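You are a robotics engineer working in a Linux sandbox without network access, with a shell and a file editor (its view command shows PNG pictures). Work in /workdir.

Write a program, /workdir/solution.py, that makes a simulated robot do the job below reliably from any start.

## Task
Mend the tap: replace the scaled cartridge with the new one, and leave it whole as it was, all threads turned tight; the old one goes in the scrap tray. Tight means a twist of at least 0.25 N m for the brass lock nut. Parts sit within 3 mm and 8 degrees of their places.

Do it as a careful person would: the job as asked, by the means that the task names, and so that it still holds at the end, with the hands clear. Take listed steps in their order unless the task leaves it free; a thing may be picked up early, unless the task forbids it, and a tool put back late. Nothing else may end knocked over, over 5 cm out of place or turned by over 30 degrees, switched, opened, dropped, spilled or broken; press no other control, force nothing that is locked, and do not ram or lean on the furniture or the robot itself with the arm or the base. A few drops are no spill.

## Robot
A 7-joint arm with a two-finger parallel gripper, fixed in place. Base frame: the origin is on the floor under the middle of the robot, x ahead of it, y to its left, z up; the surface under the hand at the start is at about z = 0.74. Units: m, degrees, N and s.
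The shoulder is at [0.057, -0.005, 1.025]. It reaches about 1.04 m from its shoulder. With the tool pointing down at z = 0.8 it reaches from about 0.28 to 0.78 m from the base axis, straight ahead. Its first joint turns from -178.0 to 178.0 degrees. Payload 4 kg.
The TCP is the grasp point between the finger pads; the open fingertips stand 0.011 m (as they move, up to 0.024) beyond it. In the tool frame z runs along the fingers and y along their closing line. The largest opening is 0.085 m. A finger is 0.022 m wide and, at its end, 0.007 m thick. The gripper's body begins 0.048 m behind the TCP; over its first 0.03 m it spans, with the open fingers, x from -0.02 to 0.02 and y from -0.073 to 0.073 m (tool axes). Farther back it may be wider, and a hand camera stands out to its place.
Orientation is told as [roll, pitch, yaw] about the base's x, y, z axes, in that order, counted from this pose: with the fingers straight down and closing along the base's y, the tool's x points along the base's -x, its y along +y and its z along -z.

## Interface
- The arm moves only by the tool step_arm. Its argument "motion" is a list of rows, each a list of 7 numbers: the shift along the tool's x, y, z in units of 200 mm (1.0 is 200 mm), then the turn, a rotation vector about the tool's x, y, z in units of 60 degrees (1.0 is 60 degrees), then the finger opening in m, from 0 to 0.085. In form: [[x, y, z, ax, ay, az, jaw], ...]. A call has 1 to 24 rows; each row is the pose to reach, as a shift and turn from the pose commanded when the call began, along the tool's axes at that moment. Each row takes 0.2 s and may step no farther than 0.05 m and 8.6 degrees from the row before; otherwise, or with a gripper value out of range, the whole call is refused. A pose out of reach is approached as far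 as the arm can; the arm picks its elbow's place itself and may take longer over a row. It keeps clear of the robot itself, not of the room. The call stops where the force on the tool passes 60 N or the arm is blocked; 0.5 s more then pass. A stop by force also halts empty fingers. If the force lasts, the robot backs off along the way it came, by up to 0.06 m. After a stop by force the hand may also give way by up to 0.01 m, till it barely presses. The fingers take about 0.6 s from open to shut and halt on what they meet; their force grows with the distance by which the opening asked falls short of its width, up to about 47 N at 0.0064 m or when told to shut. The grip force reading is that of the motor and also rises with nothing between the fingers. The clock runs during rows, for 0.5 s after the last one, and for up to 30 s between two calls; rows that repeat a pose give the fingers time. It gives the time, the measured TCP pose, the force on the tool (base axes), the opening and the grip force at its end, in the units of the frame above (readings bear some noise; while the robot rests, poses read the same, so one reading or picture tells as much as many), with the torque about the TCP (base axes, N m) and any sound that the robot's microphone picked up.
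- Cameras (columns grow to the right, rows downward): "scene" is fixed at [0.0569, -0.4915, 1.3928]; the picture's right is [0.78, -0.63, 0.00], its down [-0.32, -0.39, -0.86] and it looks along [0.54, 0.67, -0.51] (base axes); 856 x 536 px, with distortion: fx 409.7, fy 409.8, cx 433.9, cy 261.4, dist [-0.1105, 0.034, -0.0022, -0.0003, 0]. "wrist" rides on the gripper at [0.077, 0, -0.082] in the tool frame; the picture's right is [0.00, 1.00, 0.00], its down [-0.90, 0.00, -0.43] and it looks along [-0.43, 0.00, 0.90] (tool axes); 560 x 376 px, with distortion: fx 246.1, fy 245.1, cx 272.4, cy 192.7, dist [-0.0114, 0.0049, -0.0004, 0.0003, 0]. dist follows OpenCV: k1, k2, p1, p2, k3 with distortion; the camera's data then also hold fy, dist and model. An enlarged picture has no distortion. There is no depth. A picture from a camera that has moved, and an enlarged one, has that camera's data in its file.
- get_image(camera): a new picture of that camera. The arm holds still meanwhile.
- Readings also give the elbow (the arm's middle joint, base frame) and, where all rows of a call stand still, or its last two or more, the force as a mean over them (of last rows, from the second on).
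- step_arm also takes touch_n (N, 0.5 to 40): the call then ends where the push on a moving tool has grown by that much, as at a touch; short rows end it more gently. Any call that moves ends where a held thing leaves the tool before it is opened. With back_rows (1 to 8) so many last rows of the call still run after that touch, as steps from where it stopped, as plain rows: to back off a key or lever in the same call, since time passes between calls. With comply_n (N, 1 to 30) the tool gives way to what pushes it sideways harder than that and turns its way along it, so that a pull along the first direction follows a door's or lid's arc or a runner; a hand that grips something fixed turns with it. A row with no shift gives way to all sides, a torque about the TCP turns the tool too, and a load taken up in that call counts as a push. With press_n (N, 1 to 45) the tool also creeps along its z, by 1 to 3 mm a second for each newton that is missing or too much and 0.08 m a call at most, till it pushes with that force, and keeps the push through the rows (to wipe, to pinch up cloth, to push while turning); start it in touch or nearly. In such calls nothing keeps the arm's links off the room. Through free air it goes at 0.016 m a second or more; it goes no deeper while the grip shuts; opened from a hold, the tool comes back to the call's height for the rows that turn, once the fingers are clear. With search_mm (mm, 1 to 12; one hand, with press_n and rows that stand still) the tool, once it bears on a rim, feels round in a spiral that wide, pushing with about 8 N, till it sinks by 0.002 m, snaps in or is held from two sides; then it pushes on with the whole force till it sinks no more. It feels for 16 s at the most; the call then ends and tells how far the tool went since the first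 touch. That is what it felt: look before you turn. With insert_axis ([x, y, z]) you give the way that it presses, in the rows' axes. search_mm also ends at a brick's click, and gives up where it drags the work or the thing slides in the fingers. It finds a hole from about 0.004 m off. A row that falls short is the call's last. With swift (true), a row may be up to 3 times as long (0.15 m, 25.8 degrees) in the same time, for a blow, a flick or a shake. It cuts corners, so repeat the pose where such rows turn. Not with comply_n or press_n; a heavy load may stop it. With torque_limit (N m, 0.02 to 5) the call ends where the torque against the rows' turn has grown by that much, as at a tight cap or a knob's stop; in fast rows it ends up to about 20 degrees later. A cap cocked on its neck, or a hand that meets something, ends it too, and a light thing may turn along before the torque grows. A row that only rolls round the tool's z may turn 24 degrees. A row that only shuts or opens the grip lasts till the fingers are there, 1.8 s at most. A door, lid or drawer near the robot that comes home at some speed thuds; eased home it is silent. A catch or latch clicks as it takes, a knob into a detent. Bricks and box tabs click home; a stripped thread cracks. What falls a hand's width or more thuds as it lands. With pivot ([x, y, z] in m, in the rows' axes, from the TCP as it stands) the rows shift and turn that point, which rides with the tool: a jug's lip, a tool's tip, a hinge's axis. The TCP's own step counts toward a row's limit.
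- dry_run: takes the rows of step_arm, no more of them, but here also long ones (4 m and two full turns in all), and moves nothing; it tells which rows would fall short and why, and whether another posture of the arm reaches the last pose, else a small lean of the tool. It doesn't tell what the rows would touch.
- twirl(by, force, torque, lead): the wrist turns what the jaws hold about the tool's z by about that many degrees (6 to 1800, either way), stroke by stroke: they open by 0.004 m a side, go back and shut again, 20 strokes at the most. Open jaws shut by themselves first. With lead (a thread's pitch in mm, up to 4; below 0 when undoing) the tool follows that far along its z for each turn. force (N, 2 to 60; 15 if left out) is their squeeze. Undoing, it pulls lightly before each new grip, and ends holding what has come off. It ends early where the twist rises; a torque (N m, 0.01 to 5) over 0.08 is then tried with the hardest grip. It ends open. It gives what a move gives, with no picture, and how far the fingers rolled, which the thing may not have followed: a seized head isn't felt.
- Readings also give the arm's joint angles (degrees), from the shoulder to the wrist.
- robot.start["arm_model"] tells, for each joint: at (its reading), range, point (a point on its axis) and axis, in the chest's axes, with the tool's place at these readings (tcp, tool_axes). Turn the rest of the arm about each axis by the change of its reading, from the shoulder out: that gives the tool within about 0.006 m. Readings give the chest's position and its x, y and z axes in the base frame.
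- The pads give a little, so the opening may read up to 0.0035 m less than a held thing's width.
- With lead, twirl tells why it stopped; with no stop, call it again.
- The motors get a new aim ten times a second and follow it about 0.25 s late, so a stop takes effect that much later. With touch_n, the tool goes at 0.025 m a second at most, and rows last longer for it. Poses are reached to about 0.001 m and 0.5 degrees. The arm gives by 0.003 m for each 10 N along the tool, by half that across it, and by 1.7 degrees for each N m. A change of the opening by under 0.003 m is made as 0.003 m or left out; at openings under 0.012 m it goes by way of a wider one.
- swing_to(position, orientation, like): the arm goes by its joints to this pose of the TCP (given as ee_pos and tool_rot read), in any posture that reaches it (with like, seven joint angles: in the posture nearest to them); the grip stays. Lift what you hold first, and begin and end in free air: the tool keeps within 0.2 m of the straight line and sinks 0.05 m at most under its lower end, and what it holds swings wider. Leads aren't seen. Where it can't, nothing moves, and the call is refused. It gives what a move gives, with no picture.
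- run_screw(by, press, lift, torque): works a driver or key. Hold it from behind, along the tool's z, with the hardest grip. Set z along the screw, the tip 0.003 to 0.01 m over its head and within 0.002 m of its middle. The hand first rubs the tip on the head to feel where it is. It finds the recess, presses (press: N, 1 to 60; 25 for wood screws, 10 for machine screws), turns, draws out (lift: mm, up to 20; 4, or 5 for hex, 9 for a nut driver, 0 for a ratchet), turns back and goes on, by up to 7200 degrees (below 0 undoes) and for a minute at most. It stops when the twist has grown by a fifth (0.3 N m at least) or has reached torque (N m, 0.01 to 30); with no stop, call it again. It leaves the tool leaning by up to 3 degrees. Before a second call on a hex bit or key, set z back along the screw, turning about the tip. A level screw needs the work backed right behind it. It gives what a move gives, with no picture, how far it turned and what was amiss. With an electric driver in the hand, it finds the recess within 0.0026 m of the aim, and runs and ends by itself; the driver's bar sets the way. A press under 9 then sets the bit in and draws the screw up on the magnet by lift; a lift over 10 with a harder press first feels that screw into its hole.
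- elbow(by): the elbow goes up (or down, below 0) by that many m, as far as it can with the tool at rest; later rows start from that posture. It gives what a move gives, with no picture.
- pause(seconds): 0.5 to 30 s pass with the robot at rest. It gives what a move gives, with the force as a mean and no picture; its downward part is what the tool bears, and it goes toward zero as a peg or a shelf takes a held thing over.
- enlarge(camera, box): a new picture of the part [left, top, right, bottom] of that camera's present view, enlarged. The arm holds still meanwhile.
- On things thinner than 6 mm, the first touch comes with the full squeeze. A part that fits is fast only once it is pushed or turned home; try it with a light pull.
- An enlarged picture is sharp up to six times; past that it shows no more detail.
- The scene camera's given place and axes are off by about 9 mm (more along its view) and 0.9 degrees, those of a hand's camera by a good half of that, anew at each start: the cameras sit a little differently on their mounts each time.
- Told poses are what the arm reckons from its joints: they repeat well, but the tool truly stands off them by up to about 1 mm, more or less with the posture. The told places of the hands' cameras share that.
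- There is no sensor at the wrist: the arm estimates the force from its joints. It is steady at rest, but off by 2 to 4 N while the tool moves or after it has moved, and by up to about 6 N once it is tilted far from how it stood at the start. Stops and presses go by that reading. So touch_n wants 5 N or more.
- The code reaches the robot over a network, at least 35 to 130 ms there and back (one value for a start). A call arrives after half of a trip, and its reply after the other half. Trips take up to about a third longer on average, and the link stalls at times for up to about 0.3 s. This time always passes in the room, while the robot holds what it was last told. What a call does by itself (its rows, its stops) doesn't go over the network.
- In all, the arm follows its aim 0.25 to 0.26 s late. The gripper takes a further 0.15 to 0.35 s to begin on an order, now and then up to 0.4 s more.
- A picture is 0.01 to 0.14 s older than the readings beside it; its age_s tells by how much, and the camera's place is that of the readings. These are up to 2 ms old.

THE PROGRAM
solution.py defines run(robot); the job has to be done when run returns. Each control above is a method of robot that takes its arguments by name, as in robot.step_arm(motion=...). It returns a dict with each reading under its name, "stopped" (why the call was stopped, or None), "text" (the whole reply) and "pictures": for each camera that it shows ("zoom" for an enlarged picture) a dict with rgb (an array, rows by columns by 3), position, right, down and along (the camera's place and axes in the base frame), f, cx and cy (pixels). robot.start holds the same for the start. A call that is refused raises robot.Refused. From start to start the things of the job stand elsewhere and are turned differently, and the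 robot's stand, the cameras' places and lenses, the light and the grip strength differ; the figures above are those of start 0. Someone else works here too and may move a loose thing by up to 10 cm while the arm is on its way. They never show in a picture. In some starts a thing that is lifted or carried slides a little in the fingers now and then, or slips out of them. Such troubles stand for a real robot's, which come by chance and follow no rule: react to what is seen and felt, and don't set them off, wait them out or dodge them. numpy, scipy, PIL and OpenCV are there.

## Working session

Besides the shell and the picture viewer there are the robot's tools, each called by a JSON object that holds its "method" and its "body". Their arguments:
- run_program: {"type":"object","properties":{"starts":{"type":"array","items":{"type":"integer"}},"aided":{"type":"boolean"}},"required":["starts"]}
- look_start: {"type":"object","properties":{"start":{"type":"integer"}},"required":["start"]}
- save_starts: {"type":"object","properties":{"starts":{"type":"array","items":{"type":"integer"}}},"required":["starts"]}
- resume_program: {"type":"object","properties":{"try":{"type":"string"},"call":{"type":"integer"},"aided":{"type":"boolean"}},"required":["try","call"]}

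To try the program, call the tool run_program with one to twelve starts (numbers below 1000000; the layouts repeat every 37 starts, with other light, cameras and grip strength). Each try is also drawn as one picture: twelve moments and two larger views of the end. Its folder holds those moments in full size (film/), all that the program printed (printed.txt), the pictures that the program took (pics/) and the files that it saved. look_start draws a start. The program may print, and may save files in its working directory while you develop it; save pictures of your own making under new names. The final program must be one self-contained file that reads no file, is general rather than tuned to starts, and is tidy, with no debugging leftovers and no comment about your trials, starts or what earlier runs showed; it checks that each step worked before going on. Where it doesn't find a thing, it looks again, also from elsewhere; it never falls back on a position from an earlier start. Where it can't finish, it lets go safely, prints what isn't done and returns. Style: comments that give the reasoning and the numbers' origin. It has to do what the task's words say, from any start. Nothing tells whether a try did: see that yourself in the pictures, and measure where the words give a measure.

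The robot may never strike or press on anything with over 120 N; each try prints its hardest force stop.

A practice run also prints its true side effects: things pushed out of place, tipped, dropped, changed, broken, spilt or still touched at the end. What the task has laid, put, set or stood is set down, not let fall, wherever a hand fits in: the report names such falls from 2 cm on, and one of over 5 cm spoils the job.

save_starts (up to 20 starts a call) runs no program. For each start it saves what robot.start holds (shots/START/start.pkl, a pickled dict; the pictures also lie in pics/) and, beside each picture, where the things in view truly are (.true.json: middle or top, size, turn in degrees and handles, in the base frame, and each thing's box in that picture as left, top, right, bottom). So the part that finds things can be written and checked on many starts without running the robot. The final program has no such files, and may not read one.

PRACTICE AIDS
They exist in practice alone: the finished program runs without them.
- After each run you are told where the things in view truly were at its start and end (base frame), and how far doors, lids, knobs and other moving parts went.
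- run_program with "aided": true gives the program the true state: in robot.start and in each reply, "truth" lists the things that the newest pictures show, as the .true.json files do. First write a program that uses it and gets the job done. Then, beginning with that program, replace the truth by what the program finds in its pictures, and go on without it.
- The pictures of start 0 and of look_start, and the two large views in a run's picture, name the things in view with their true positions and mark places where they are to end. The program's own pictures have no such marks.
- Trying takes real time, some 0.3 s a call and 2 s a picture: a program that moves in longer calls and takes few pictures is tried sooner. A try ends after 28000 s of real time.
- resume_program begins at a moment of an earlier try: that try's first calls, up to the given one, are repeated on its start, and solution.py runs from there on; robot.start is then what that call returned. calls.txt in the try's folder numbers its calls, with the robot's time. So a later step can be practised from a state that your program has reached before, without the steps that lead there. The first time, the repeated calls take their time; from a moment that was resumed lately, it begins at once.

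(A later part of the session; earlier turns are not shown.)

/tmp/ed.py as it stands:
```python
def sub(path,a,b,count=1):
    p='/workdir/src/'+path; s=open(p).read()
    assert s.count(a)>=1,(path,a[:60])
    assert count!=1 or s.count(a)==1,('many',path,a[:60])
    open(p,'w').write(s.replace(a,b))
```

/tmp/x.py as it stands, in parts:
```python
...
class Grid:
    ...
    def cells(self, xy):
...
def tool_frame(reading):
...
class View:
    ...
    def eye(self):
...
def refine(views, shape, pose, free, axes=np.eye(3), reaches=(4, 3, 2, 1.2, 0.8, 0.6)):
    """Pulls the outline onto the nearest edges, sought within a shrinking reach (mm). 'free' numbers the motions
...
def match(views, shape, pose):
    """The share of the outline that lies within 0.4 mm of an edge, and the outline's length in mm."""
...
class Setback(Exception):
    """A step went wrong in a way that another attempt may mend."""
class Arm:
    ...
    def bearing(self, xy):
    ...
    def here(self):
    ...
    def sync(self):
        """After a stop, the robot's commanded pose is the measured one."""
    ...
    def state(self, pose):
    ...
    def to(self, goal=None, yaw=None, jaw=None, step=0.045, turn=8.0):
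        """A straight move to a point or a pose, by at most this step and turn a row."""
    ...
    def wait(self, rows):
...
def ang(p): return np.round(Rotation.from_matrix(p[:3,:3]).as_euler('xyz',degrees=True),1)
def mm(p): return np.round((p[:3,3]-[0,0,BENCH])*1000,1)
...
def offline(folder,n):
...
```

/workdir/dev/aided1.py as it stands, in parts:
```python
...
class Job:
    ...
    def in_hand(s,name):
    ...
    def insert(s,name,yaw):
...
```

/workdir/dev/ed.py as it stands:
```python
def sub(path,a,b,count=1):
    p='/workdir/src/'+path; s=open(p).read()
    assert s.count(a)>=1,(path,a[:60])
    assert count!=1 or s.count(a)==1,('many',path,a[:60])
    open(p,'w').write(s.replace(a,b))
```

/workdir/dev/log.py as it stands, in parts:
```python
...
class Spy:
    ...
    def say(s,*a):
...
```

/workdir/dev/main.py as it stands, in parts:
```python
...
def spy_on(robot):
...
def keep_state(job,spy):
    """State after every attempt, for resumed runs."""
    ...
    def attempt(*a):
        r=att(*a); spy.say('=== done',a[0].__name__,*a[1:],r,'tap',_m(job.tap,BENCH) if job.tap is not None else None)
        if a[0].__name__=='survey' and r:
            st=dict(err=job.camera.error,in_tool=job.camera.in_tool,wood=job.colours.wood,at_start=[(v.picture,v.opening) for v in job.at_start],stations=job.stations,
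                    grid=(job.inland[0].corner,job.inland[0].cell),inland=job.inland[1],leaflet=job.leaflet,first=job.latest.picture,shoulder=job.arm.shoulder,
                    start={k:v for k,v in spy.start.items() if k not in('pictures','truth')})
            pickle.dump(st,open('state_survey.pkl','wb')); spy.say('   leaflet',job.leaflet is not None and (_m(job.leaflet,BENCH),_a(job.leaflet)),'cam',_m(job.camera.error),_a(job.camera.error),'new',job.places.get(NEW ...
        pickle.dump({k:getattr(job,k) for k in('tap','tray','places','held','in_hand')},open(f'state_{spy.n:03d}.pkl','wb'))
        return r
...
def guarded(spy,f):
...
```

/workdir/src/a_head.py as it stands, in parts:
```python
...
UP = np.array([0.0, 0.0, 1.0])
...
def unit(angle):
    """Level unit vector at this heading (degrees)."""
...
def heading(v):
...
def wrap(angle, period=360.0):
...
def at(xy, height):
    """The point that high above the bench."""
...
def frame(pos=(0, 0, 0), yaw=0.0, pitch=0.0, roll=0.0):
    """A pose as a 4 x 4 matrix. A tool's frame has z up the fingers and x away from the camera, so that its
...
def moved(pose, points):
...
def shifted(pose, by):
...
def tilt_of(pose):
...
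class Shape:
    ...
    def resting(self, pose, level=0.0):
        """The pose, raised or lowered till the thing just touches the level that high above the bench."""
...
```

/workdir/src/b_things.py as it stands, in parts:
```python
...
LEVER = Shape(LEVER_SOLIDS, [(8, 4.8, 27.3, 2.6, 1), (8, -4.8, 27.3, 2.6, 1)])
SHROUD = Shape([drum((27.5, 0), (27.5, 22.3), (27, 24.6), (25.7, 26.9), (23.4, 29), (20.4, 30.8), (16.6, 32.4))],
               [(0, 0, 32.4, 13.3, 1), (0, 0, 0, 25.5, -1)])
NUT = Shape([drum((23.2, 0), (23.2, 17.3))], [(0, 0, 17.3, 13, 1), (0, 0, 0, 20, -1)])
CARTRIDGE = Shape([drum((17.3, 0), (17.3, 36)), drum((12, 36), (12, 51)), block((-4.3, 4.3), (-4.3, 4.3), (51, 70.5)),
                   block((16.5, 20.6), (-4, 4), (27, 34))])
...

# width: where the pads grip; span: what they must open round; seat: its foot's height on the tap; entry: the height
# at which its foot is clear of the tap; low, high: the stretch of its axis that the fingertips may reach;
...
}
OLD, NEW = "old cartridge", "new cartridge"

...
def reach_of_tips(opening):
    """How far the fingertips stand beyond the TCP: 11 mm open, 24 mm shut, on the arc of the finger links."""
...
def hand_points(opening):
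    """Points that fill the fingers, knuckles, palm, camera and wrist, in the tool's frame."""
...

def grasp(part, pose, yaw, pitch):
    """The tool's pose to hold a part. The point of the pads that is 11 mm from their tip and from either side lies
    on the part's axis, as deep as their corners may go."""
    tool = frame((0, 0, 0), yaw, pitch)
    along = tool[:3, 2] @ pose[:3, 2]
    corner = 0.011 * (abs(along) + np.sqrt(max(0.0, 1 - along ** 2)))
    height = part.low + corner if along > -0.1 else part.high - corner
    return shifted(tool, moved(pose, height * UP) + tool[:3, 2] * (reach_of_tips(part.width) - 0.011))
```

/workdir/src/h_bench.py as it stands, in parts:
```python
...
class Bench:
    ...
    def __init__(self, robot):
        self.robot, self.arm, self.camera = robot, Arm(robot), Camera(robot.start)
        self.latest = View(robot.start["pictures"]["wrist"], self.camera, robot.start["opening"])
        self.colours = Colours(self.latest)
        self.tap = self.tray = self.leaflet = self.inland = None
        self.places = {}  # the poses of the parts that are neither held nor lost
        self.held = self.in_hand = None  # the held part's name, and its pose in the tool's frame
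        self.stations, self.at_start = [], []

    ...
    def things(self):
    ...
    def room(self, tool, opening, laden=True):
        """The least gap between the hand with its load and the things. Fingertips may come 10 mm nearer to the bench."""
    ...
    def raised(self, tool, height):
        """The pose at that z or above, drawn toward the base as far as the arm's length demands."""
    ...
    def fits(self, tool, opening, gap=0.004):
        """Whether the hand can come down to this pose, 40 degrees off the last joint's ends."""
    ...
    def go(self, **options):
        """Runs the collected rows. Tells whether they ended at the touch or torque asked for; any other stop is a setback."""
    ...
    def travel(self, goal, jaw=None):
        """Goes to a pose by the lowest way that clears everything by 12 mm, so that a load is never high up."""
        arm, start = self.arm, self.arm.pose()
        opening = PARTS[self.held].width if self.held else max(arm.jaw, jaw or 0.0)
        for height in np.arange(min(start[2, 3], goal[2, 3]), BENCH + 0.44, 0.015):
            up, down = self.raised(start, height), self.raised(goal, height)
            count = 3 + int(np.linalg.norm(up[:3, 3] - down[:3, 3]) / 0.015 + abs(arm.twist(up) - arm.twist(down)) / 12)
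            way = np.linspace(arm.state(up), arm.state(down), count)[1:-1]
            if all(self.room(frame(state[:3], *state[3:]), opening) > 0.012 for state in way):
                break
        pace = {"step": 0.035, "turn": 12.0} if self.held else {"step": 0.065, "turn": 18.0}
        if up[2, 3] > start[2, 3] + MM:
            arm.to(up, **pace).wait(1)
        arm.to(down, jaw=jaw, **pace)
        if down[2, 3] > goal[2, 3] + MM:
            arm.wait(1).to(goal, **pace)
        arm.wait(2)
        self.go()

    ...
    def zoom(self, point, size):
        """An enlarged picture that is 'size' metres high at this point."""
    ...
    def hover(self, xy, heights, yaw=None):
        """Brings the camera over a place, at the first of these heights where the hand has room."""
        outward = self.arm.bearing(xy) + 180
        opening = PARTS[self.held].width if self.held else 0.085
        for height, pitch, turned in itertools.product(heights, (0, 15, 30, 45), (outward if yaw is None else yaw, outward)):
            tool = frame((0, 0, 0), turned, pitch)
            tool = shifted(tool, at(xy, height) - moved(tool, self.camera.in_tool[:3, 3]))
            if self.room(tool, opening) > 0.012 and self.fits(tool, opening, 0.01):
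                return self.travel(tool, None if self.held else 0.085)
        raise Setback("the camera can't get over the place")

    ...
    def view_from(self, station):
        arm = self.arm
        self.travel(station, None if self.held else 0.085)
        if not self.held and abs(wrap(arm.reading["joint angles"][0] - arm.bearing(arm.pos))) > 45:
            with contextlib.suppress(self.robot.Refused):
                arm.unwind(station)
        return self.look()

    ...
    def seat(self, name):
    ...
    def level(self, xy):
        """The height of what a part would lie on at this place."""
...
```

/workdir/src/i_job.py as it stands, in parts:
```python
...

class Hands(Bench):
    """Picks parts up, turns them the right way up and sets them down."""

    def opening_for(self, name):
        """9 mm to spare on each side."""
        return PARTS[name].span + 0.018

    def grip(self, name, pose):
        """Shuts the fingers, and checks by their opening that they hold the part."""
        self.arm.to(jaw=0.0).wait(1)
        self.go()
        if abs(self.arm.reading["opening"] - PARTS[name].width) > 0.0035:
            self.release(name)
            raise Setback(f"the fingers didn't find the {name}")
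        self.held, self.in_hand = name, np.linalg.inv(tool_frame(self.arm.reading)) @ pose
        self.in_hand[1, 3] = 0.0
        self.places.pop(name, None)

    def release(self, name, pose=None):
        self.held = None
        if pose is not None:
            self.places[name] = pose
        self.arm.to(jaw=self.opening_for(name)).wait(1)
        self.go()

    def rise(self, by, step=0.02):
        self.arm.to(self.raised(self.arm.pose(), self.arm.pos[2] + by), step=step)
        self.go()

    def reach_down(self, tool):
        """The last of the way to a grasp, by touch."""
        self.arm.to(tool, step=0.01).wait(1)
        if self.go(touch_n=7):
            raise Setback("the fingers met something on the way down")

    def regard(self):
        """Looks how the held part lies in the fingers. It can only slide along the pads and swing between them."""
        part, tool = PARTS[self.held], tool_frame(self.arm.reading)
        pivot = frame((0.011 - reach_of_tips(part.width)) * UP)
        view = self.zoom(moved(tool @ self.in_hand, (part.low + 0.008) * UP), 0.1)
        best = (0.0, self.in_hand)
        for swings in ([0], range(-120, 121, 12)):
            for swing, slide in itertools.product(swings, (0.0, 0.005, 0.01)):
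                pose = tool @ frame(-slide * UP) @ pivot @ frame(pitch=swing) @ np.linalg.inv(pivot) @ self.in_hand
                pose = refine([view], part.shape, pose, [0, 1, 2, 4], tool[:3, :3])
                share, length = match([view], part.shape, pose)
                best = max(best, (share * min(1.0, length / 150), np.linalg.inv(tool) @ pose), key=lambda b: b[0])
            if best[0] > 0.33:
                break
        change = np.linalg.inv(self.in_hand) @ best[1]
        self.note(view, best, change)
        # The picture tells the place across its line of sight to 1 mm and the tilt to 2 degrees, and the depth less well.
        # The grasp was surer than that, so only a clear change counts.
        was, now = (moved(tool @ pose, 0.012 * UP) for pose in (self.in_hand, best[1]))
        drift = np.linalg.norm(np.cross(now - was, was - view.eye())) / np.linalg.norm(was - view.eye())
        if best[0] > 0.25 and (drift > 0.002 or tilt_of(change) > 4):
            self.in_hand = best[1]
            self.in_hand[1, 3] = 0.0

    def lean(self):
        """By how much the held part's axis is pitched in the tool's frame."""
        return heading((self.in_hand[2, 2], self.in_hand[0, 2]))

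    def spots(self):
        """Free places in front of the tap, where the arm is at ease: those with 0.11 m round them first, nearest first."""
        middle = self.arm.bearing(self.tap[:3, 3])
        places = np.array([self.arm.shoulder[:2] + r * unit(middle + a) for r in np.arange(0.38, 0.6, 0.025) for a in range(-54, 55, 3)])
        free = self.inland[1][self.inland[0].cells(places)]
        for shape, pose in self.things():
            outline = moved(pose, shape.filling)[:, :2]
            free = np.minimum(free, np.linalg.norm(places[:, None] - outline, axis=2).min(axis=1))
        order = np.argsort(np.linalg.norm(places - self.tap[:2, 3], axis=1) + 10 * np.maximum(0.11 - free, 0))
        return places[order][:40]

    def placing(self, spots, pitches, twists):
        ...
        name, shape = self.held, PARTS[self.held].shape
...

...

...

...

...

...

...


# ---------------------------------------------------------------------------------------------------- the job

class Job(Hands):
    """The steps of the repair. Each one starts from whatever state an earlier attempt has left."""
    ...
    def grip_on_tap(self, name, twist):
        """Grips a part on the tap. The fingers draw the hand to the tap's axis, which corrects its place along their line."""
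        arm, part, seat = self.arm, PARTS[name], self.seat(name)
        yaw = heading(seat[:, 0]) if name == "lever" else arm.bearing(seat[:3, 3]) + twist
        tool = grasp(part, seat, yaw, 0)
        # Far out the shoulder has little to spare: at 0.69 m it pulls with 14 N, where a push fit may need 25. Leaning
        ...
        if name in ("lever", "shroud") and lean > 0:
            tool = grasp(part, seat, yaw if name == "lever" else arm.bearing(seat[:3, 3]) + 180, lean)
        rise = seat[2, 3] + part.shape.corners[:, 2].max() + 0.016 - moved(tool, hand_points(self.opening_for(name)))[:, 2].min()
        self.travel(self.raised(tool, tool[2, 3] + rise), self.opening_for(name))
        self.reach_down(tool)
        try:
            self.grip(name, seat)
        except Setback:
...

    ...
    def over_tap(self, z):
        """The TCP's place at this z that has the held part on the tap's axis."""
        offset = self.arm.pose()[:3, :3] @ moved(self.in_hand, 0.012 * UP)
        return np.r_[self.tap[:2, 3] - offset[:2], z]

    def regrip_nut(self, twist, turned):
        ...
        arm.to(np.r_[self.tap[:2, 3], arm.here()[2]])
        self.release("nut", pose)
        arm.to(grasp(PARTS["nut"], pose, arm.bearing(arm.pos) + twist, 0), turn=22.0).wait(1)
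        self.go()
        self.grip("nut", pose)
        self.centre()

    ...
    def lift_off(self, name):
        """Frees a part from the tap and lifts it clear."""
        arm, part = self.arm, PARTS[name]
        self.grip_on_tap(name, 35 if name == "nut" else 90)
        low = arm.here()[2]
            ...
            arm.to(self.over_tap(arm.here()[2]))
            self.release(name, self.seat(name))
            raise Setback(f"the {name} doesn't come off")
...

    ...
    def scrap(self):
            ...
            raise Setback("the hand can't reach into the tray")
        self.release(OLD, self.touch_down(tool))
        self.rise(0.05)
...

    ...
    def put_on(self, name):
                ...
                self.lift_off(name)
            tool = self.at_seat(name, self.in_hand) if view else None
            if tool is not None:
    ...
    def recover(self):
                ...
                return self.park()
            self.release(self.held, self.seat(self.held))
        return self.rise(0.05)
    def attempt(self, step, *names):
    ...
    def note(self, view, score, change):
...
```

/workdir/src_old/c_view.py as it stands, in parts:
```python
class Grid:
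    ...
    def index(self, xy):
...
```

```bash
cd /workdir && python3 - <<'EOF'
import sys; sys.path.insert(0,'/workdir/dev')
from ed import sub
s=open('src/b_things.py').read()
a=s.index('# width: where the pads grip'); b=s.index('OLD, NEW =')
s=s[:a]+'''# A place to grip, in m. width: between the pads; span: what they must open round; x: its place along the part's x;
# low, high: the stretch of the part's z that the fingertips may reach.
Handle = namedtuple("Handle", "width span x low high")
HUB, ARM, FACES = Handle(0.042, 0.042, 0, 0.0032, 0.0235), Handle(0.0195, 0.02, 0.037, 0.008, 0.025), Handle(0.026, 0.03, 0, 0.002, 0.024)
NECK, BODY = Handle(0.024, 0.036, 0, 0.039, 0.07), Handle(0.0346, 0.041, 0, 0.003, 0.03)

# seat: its foot's height on the tap; entry: the height at which its foot is clear of the tap; handles: the one for
# the work first; rests: the (pitch, roll) in which it can lie. The lever also rests on its tip, and on its side.
Part = namedtuple("Part", "shape seat entry handles rests")
ROUND = [(0, 0), (180, 0), (90, 0)]
PARTS = {
    "lever": Part(LEVER, 0.141, 0.156, [HUB, ARM], [(0, 0), (17, 0), (-2, 180), (6.7, 90), (6.7, -90)]),
    "shroud": Part(SHROUD, 0.105, 0.156, [Handle(0.055, 0.055, 0, 0.0034, 0.026)], ROUND),
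    "nut": Part(NUT, 0.108, 0.156, [Handle(0.048, 0.048, 0, 0.0026, 0.0147)], ROUND),
    "old cartridge": Part(CARTRIDGE, 0.085, 0.122, [NECK, BODY], [(0, 0), (90, 0)]),
    "new cartridge": Part(CARTRIDGE, 0.085, 0.122, [NECK, BODY], [(0, 0), (90, 0)]),
}
'''+s[b:]
a=s.index('def grasp(part')
s=s[:a]+'''def grasp(handle, pose, yaw, pitch):
    """The tool's pose to hold a part. The point of the pads that is 11 mm from their tip and from either side lies
    on the handle's axis, as deep as their corners may go."""
    tool = frame((0, 0, 0), yaw, pitch)
    along = tool[:3, 2] @ pose[:3, 2]
    corner = 0.011 * (abs(along) + np.sqrt(max(0.0, 1 - along ** 2)))
    height = handle.low + corner if along > -0.1 else handle.high - corner
    return shifted(tool, moved(pose, (handle.x, 0, height)) + tool[:3, 2] * (reach_of_tips(handle.width) - 0.011))


'''
open('src/b_things.py','w').write(s)
sub('h_bench.py','''        self.held = self.in_hand = None  # the held part's name, and its pose in the tool's frame''','''        self.held = self.handle = self.in_hand = None  # the held part's name and handle, and its pose in the tool's frame''')
sub('h_bench.py','PARTS[self.held].width if self.held else max','self.handle.width if self.held else max')
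sub('h_bench.py','PARTS[self.held].width if self.held else 0.085','self.handle.width if self.held else 0.085')
s=open('src/i_job.py').read()
a=s.index('class Hands'); b=s.index('# ---------------------------------------------------------------------------------------------------- the job')
s=s[:a]+'''class Hands(Bench):
    """Picks parts up, turns them the right way up and sets them down."""

    SPARE = 0.018  # the fingers open 9 mm wider than a part on each side

    def grip(self, name, handle, pose):
        """Shuts the fingers, and checks by their opening that they hold the part."""
        opening = self.arm.jaw
        self.arm.to(jaw=0.0).wait(1)
        self.go()
        if abs(self.arm.reading["opening"] - handle.width) > 0.0035:
            self.arm.to(jaw=opening).wait(1)
            self.go()
            raise Setback(f"the fingers didn't find the {name}")
        self.held, self.handle = name, handle
        self.take_as(np.linalg.inv(tool_frame(self.arm.reading)) @ pose)
        self.places.pop(name, None)

    def handle_point(self):
        return np.array([self.handle.x, 0, self.handle.low + 0.011])

    def take_as(self, in_hand):
        """The fingers centre the handle between them, whatever a picture says."""
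        self.in_hand = shifted(in_hand, (0, -moved(in_hand, self.handle_point())[1], 0))

    def release(self, pose, spare=SPARE):
        self.places[self.held], self.held = pose, None
        self.arm.to(jaw=self.handle.span + spare).wait(1)
        self.go()

    def rise(self, by, step=0.02):
        self.arm.to(self.raised(self.arm.pose(), self.arm.pos[2] + by), step=step)
        self.go()

    def reach_down(self, tool):
        """The last of the way to a grasp, by touch."""
        self.arm.to(tool, step=0.01).wait(1)
        if self.go(touch_n=7):
            raise Setback("the fingers met something on the way down")

    def regard(self):
        """Looks how the held part lies in the fingers. It can only slide along the pads and swing between them."""
        shape, tool = PARTS[self.held].shape, tool_frame(self.arm.reading)
        pivot = frame((0.011 - reach_of_tips(self.handle.width)) * UP)
        was = moved(tool @ self.in_hand, self.handle_point())
        view = self.zoom(was, 0.1)
        best = (0.0, self.in_hand)
        for swings in ([0], range(-120, 121, 12)):
            for swing, slide in itertools.product(swings, (0.0, 0.005, 0.01)):
                pose = frame(-slide * UP) @ tool @ pivot @ frame(pitch=swing) @ np.linalg.inv(pivot) @ self.in_hand
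                pose = refine([view], shape, pose, [0, 1, 2, 4], tool[:3, :3])
                share, length = match([view], shape, pose)
                best = max(best, (share * min(1.0, length / 150), np.linalg.inv(tool) @ pose), key=lambda b: b[0])
            if best[0] > 0.38:
                break
        change = np.linalg.inv(self.in_hand) @ best[1]
        self.note(view, best, change)
        # The picture tells the place across its line of sight to 1 mm and the tilt to 2 degrees, and the depth less well.
        # The grasp was surer than that, so only a clear change counts.
        sight = (was - view.eye()) / np.linalg.norm(was - view.eye())
        drift = np.linalg.norm(np.cross(moved(tool @ best[1], self.handle_point()) - was, sight))
        if best[0] > 0.25 and (drift > 0.002 or tilt_of(change) > 4):
            self.take_as(best[1])

    def lean(self):
        """By how much the held part's axis is pitched in the tool's frame."""
        return heading((self.in_hand[2, 2], self.in_hand[0, 2]))

    def spots(self):
        """Free places in front of the tap, where the arm is at ease: those with 0.11 m round them first, nearest first."""
        middle = self.arm.bearing(self.tap[:3, 3])
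        places = np.array([self.arm.shoulder[:2] + r * unit(middle + a) for r in np.arange(0.38, 0.6, 0.025) for a in range(-54, 55, 3)])
        free = self.inland[1][self.inland[0].cells(places)]
        for shape, pose in self.things():
            outline = moved(pose, shape.filling)[:, :2]
            free = np.minimum(free, np.linalg.norm(places[:, None] - outline, axis=2).min(axis=1))
        order = np.argsort(np.linalg.norm(places - self.tap[:2, 3], axis=1) + 10 * np.maximum(0.11 - free, 0))
        return places[order][:40]

    def placing(self, spots, pitches, twists, roll=0.0):
        """The first tool pose that has room and sets the held part on one of the spots, or None."""
        name, shape = self.held, PARTS[self.held].shape
        for pitch, xy, twist in itertools.product(pitches, spots, twists):
            pose = frame((0, 0, 0), self.arm.bearing(xy) + twist, pitch, roll) @ self.in_hand
            corners = moved(pose, shape.corners)
            middle = corners[corners[:, 2].argmin(), :2] - 0.06 * unit(heading(np.cross(pose[:3, 1], UP))) \\
                if name == "lever" and pose[2, 0] < -0.35 else (corners.min(axis=0) + corners.max(axis=0))[:2] / 2
            pose = shape.resting(shifted(pose, at(xy - middle, 0)), self.level(xy))
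            tool = pose @ np.linalg.inv(self.in_hand)
            if self.room(tool, self.handle.width) > 0.004 and self.fits(tool, self.handle.span + (0.004 if roll else self.SPARE)):
                return tool
        return None

    def touch_down(self, tool):
        """Lowers the held part till it bears, and checks that this is where it should."""
        self.travel(self.raised(tool, tool[2, 3] + 0.035))
        self.arm.to(shifted(tool, 0.012 * UP), step=0.015).to(shifted(tool, -0.015 * UP), step=0.005)
        if not self.go(touch_n=6) or self.arm.here()[2] > tool[2, 3] + 0.014:
            self.rise(0.03)
            raise Setback(f"the {self.held} didn't come to rest where it should")
        return tool_frame(self.arm.reading) @ self.in_hand

    def roll_flat(self, pose):
        """With the lever's tip on the bench, the hub goes down in an arc about it and swings between the pads."""
        tool, corners = self.arm.pose(), moved(pose, LEVER.corners)
        tip, pivot = corners[corners[:, 2].argmin()], (0.011 - reach_of_tips(self.handle.width)) * UP
        angle, (yaw, pitch, _) = tilt_of(pose) - 20, self.arm.angles
        for share in np.linspace(0, 1, 3 + int(angle / 5)):
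            swing = frame(tip)
            swing[:3, :3] = Rotation.from_rotvec(-share * angle * pose[:3, 1], degrees=True).as_matrix()
            swing = swing @ frame(-tip)
            upright = frame((0, 0, 0), yaw, pitch * (1 - share))
            # 2 mm deeper gives the tip about 4 N to grip the bench with.
            self.arm.to(shifted(upright, moved(swing @ tool, pivot) - moved(upright, pivot) - 0.002 * UP))
        self.go()
        return swing @ pose

    def park(self):
        """Sets the held part down on a free place, as near to upright as the hand can lean: 40 degrees toward
        the camera or 65 away from it. A round part that is upside down goes on its side and is gripped anew."""
        name, handle, lean, roll = self.held, self.handle, self.lean(), 0.0
        twists = sorted(range(60, 301, 30), key=lambda t: abs(t - (180 if name == "lever" else self.arm.twist(self.arm.pose()))))
        if handle is FACES:
            # From its side the lever tips onto its foot at 31 degrees.
            pitches, roll = [0], 45 * np.sign(self.in_hand[1, 2])
        elif name == "lever":
            arm_ahead = self.in_hand[1, 1] > 0
            pitches = [np.clip(-lean, -low, high) for low, high in ((40, 65), (30, 45))]
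            pitches = [-50 if arm_ahead else 65] + pitches if abs(lean) > 100 else pitches
            pitches = [wrap(180 - lean)] if handle is ARM and abs(lean) > 100 else pitches
            twists = twists if arm_ahead else [60, 300, 90, 270]
        else:
            pitches = [p for p in (wrap(rest - lean) for rest in (0, 90, -90, 180)) if -42 < p < 67]
        tool = self.placing(self.spots(), pitches, twists, roll)
        if tool is None:
            raise Setback(f"there is no room to set the {name} down")
        pose = self.touch_down(tool)
        if handle is HUB and pose[2, 0] < -0.35:
            pose = self.roll_flat(pose)
        if PARTS[name].rests is ROUND and abs(tilt_of(pose) - 90) < 10:
            # It would roll along the closing line, so the fingers stay round it while the hand leans over.
            self.release(pose, 0.007)
            upward = pose[:3, 2] @ frame(yaw=self.arm.angles[0])[:3, 0] > 0
            self.arm.to(grasp(handle, pose, self.arm.angles[0], 55 if upward else -35), turn=6.0).wait(1)
            self.go()
            self.grip(name, handle, pose)
            self.rise(0.04)
            return self.park()
        if roll:
            self.release(pose, 0.004)
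            self.arm.to(moved(self.arm.pose(), 0.04 * UP), step=0.01)
        else:
            self.release(pose)
        return self.rise(0.05)

    def grasps(self, name, pose):
        """The ways to take a loose part, as (handle, tool), the best first."""
        part, outward = PARTS[name], self.arm.bearing(pose[:3, 3]) + 180
        upright, aside = tilt_of(pose) < 30, name == "lever" and abs(pose[2, 1]) > 0.7
        if name == "lever" or 30 < tilt_of(pose) < 150:
            line = pose[:3, 2 if aside else 1] if name == "lever" else np.cross(UP, pose[:3, 2])
            yaws = [heading(line) - 90, heading(line) + 90]
        else:
            yaws = [outward + turn for turn in sorted(range(-135, 136, 15), key=abs)]
        ways = []
        for (spare, handle), yaw in itertools.product(enumerate([FACES] if aside else part.handles), yaws):
            lean = heading((pose[2, 2], pose[:2, 2] @ unit(yaw)))
            plain = [(lean if upright else 0) + more for more in (0, 15, 30, 45, -20, 60)]
            # A part that has to be turned over is taken with the hand leaning one way, to be set down leaning the other.
            righting = [p for p in (55, -35, 62, -40, 50, -28) if abs(lean) > 135 or (lean > 0) == (p > 0)]
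            for rank, pitch in enumerate(plain if upright or aside or name == OLD or handle is ARM else righting + plain):
                tool = grasp(handle, pose, yaw, pitch)
                usable = name == OLD or self.at_seat(name, handle, np.linalg.inv(tool) @ pose) is not None
                ways.append((rank + 2.5 * (not usable) + 3 * spare, len(ways), handle, tool))
        return [way[2:] for way in sorted(ways, key=lambda way: way[:2])]

    def at_seat(self, name, handle, in_hand):
        """The tool's pose that seats a part held like this, or None if the hand would be askew or out of its range."""
        if handle is not PARTS[name].handles[0] or tilt_of(in_hand) > 4 or abs(in_hand[0, 3]) > 0.004:
            return None
        tool = self.seat(name) @ np.linalg.inv(in_hand)
        if PARTS[name].rests is ROUND:
            twist = 325 if name == "nut" else 180
            spin = self.arm.bearing(self.tap[:3, 3]) + twist - heading(tool[:, 0])
            return self.seat(name) @ frame(yaw=spin) @ np.linalg.inv(in_hand)
        return tool if 42 < self.arm.twist(tool) < 318 else None

    def pick(self, name, view):
        """Takes up a part that the view has just shown. Where it is tight, the fingers open less wide."""
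        shape, pose = PARTS[name].shape, self.places[name]
        ways = itertools.product(((self.SPARE, 0.006), (0.008, 0.002)), self.grasps(name, pose))
        for (spare, gap), (handle, tool) in ways:
            if self.fits(tool, handle.span + spare, gap):
                break
        else:
            raise Setback(f"the hand has no room to take the {name}")
        self.travel(self.above(tool, moved(pose, shape.corners)[:, 2].max() + 0.012), handle.span + spare)
        # A second look from here tells whether it is still there, and from another side where exactly.
        close = self.zoom(moved(pose, (handle.x, 0, 0.02)), 0.11)
        now = refine([view, close], shape, pose, [0, 1, 5], reaches=(2, 1.2, 0.8, 0.6))
        self.note(close, match([close], shape, now), np.linalg.inv(pose) @ now)
        if match([close], shape, now)[0] < 0.22:
            raise Setback(f"the {name} is no longer where it was")
        turn = heading((now @ np.linalg.inv(pose))[:, 0]) if name == "lever" else 0.0
        yaw, pitch, _ = self.arm.state(tool)[3:]
        self.reach_down(grasp(handle, now, yaw + turn, pitch))
        self.grip(name, handle, now)
        self.rise(0.03)

    def above(self, tool, z):
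        """The pose, raised till the fingertips are at that z."""
        return self.raised(tool, tool[2, 3] + z - moved(tool, hand_points(0.05))[:, 2].min())


'''+s[b:]
open('src/i_job.py','w').write(s)
sub('i_job.py','''        arm, part, seat = self.arm, PARTS[name], self.seat(name)
        yaw =''','''        arm, handle, seat = self.arm, PARTS[name].handles[0], self.seat(name)
        yaw =''')
sub('i_job.py','tool = grasp(part, seat, yaw, 0)','tool = grasp(handle, seat, yaw, 0)')
sub('i_job.py','tool = grasp(part, seat, yaw if','tool = grasp(handle, seat, yaw if')
sub('i_job.py','''        rise = seat[2, 3] + part.shape.corners[:, 2].max() + 0.016 - moved(tool, hand_points(self.opening_for(name)))[:, 2].min()
        self.travel(self.raised(tool, tool[2, 3] + rise), self.opening_for(name))
''','''        self.travel(self.above(tool, seat[2, 3] + PARTS[name].shape.corners[:, 2].max() + 0.016), handle.span + self.SPARE)
''')
sub('i_job.py','self.grip(name, seat)','self.grip(name, handle, seat)')
sub('i_job.py','moved(self.in_hand, 0.012 * UP)','moved(self.in_hand, self.handle_point())')
sub('i_job.py','''        self.release("nut", pose)
        arm.to(grasp(PARTS["nut"], pose,''','''        self.release(pose)
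        arm.to(grasp(self.handle, pose,''')
sub('i_job.py','self.grip("nut", pose)','self.grip("nut", self.handle, pose)')
sub('i_job.py','self.release(name, self.seat(name))','self.release(self.seat(name))',3)
sub('i_job.py','self.release(OLD, self.touch_down(tool))','self.release(self.touch_down(tool))')
sub('i_job.py','self.release(self.held, self.seat(self.held))','self.release(self.seat(self.held))')
sub('i_job.py','self.at_seat(name, self.in_hand)','self.at_seat(name, self.handle, self.in_hand)',2)
sub('i_job.py','''        arm, part = self.arm, PARTS[name]
        self.grip_on_tap(name, 35''','''        arm = self.arm
        self.grip_on_tap(name, 35''')
EOF
sed -i "s/for k in('tap','tray','places','held','in_hand')}/for k in('tap','tray','places')}/" dev/main.py
cat > dev/e_pull.py <<'EOF'
def run(robot):
    spy=spy_on(robot); job=Job(spy); keep_state(job,spy); guarded(spy,lambda: test(job,spy))
def test(job,spy):
    arm=job.arm
    job.attempt(job.survey); job.attempt(job.take_off,'lever'); job.attempt(job.take_off,'shroud')
    h=PARTS['nut'].handles[0]; seat=job.seat('nut')
    for lean in (0,38):
        tool=grasp(h,seat,arm.bearing(seat[:3,3])+180,lean)
        job.travel(job.above(tool,0.74+0.165),0.066); job.reach_down(tool); job.grip('nut',h,seat)
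        for el in (0,-0.1,-0.1):
            if el:
                r=spy.elbow(by=el); arm.reading=r; arm.sync(); spy.say(r['joint angles'],r['elbow'])
            low=arm.pos.copy()
            for k in range(3):
                arm.to(arm.pos+0.008*UP,step=.004).wait(2); s=arm.run(); spy.say(arm.reading['joint angles'],arm.reading['elbow'])
                if s: break
            arm.to(low,step=.008); arm.run()
        job.release(seat); job.rise(0.05)
        r=spy.elbow(by=0.3); arm.reading=r; arm.sync()
EOF
dev/mk.sh dev/main.py dev/e_pull.py; cat > dev/t_g.py <<'EOF'
J=offline('017_start55',120)
for name in (NEW,'lever'):
  pose=J.places[name]
  for h,t in J.grasps(name,pose):
    if J.fits(t,h.span+0.018,0.006):
        print(name,h.width,mm(t),ang(t),'tw',round(J.arm.twist(t)))
        J.held,J.handle,J.in_hand=name,h,np.linalg.inv(t)@pose; del J.places[name]
        J.touch_down=lambda tool: (print('   place',mm(tool),ang(tool),round(J.arm.twist(tool)),'part',ang(tool@J.in_hand),round(tilt_of(tool@J.in_hand)),round((tool@J.in_hand)[2,0],2)),1/0)
        try: J.park()
        except (ZeroDivisionError,Setback) as e: print('  ',e) if isinstance(e,Setback) else 0
        J.places[name]=pose; J.held=None
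EOF
dev/x.sh dev/t_g.py 2>&1 | head -40
```

```text
1554 solution.py
/tmp/x.py:1064: UserWarning: Gimbal lock detected. Setting third angle to zero since it is not possible to uniquely determine all angles.
  pose = self.touch_down(tool)
new cartridge 0.024 [482.  -98.6  32.6] [ 0.   0.  71.1] tw 84
   place [ 424.9 -136.    32.6] [ 0.   0.  36.7] 57 part [-36.7  90.    0. ] 90 -1.0
new cartridge 0.024 [482.  -98.6  32.6] [   0.     0.  -108.9] tw 264
   place [ 393.5 -164.1   32.6] [ 0.   0.  36.7] 63 part [143.3  90.    0. ] 90 -1.0
new cartridge 0.024 [483.1 -95.4  32.2] [   0.    15.  -108.9] tw 264
   place [ 390.8 -166.1   32.2] [ 0.  15.  36.7] 63 part [143.3  90.    0. ] 90 -1.0
new cartridge 0.024 [481.6 -99.6  31. ] [   0.    30.  -108.9] tw 264
   place [ 394.3 -163.5   31. ] [ 0.  30.  36.7] 63 part [143.3  90.    0. ] 90 -1.0
new cartridge 0.024 [ 480.7 -102.4   29.1] [  -0.    45.  -108.9] tw 265
   place [ 396.7 -161.7   29.1] [ 0.  45.  36.7] 62 part [143.3  90.    0. ] 90 -1.0
new cartridge 0.0346 [ 470.3 -132.7   31.4] [ 0.   0.  71.1] tw 89
   place [ 396.1 -157.6   31.4] [ 0.   0.  36.7] 62 part [-36.7  90.    0. ] 90 -1.0
new cartridge 0.0346 [ 470.3 -132.7   31.4] [   0.     0.  -108.9] tw 269
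   place [ 422.4 -142.5   31.4] [ 0.   0.  36.7] 58 part [143.3  90.    0. ] 90 -1.0
new cartridge 0.024 [482.6 -96.9  31.8] [  0.  -20.   71.1] tw 84
   place [ 426.4 -134.9   31.8] [  0.  -20.   36.7] 57 part [-36.7  90.    0. ] 90 -1.0
new cartridge 0.0346 [ 472.  -127.7   31.1] [-0.  15.  71.1] tw 88
   place [ 400.3 -154.4   31.1] [ 0.  15.  36.7] 61 part [-36.7  90.    0. ] 90 -1.0
new cartridge 0.0346 [ 470.2 -132.9   31.1] [   0.    15.  -108.9] tw 269
   place [ 422.6 -142.4   31.1] [ 0.  15.  36.7] 58 part [143.3  90.    0. ] 90 -1.0
new cartridge 0.0346 [ 468.9 -136.9   30. ] [   0.    30.  -108.9] tw 270
   place [ 425.9 -139.9   30. ] [ 0.  30.  36.7] 58 part [143.3  90.    0. ] 90 -1.0
new cartridge 0.0346 [ 468.  -139.5   28.3] [  -0.    45.  -108.9] tw 270
   place [ 407.9 -122.5   28.3] [-0.  45.  96.7] 116 part [83.3 90.   0. ] 90 -1.0
new cartridge 0.0346 [ 469.7 -134.4   30.8] [  0.  -20.   71.1] tw 89
   place [ 394.6 -158.6   30.8] [  0.  -20.   36.7] 62 part [-36.7  90.    0. ] 90 -1.0
new cartridge 0.0346 [ 467.6 -140.6   26. ] [   0.    60.  -108.9] tw 270
   place [ 407.8 -121.3   26. ] [ 0.  60.  96.7] 116 part [83.3 90.   0. ] 90 -1.0
lever 0.0195 [ 705.6 -246.7   28.5] [  0.   15.  116.3] tw 137
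   place [ 407.7 -246.8   30.7] [  0.   13.  144.7] 180 part [180.    0.  -35.3] 180 -0.0
lever 0.042 [ 688.6 -212.2   27. ] [ -0.  -28.  -63.7] tw 315
   place [ 382.9 -272.    99.9] [ 0.  65.  24.7] 65 part [  -0.    89.  -155.3] 89 -1.0
lever 0.0195 [ 704.3 -244.    29. ] [  0.   30.  116.3] tw 137
   place [ 405.2 -245.    31.3] [  0.   28.  144.7] 180 part [180.   -0.  -35.3] 180 0.0
lever 0.042 [ 690.7 -216.4   24.8] [  0.    0.  116.3] tw 135
   place [ 321.4 -196.7   90. ] [  0.  -50.  144.7] 182 part [180.   48.  -35.3] 132 -0.74
lever 0.042 [ 690.7 -216.4   24.8] [  0.    0.  -63.7] tw 315
   place [ 344.2 -289.8   98. ] [ 0.  65.  24.7] 70 part [180.   63.   24.7] 117 -0.89
```

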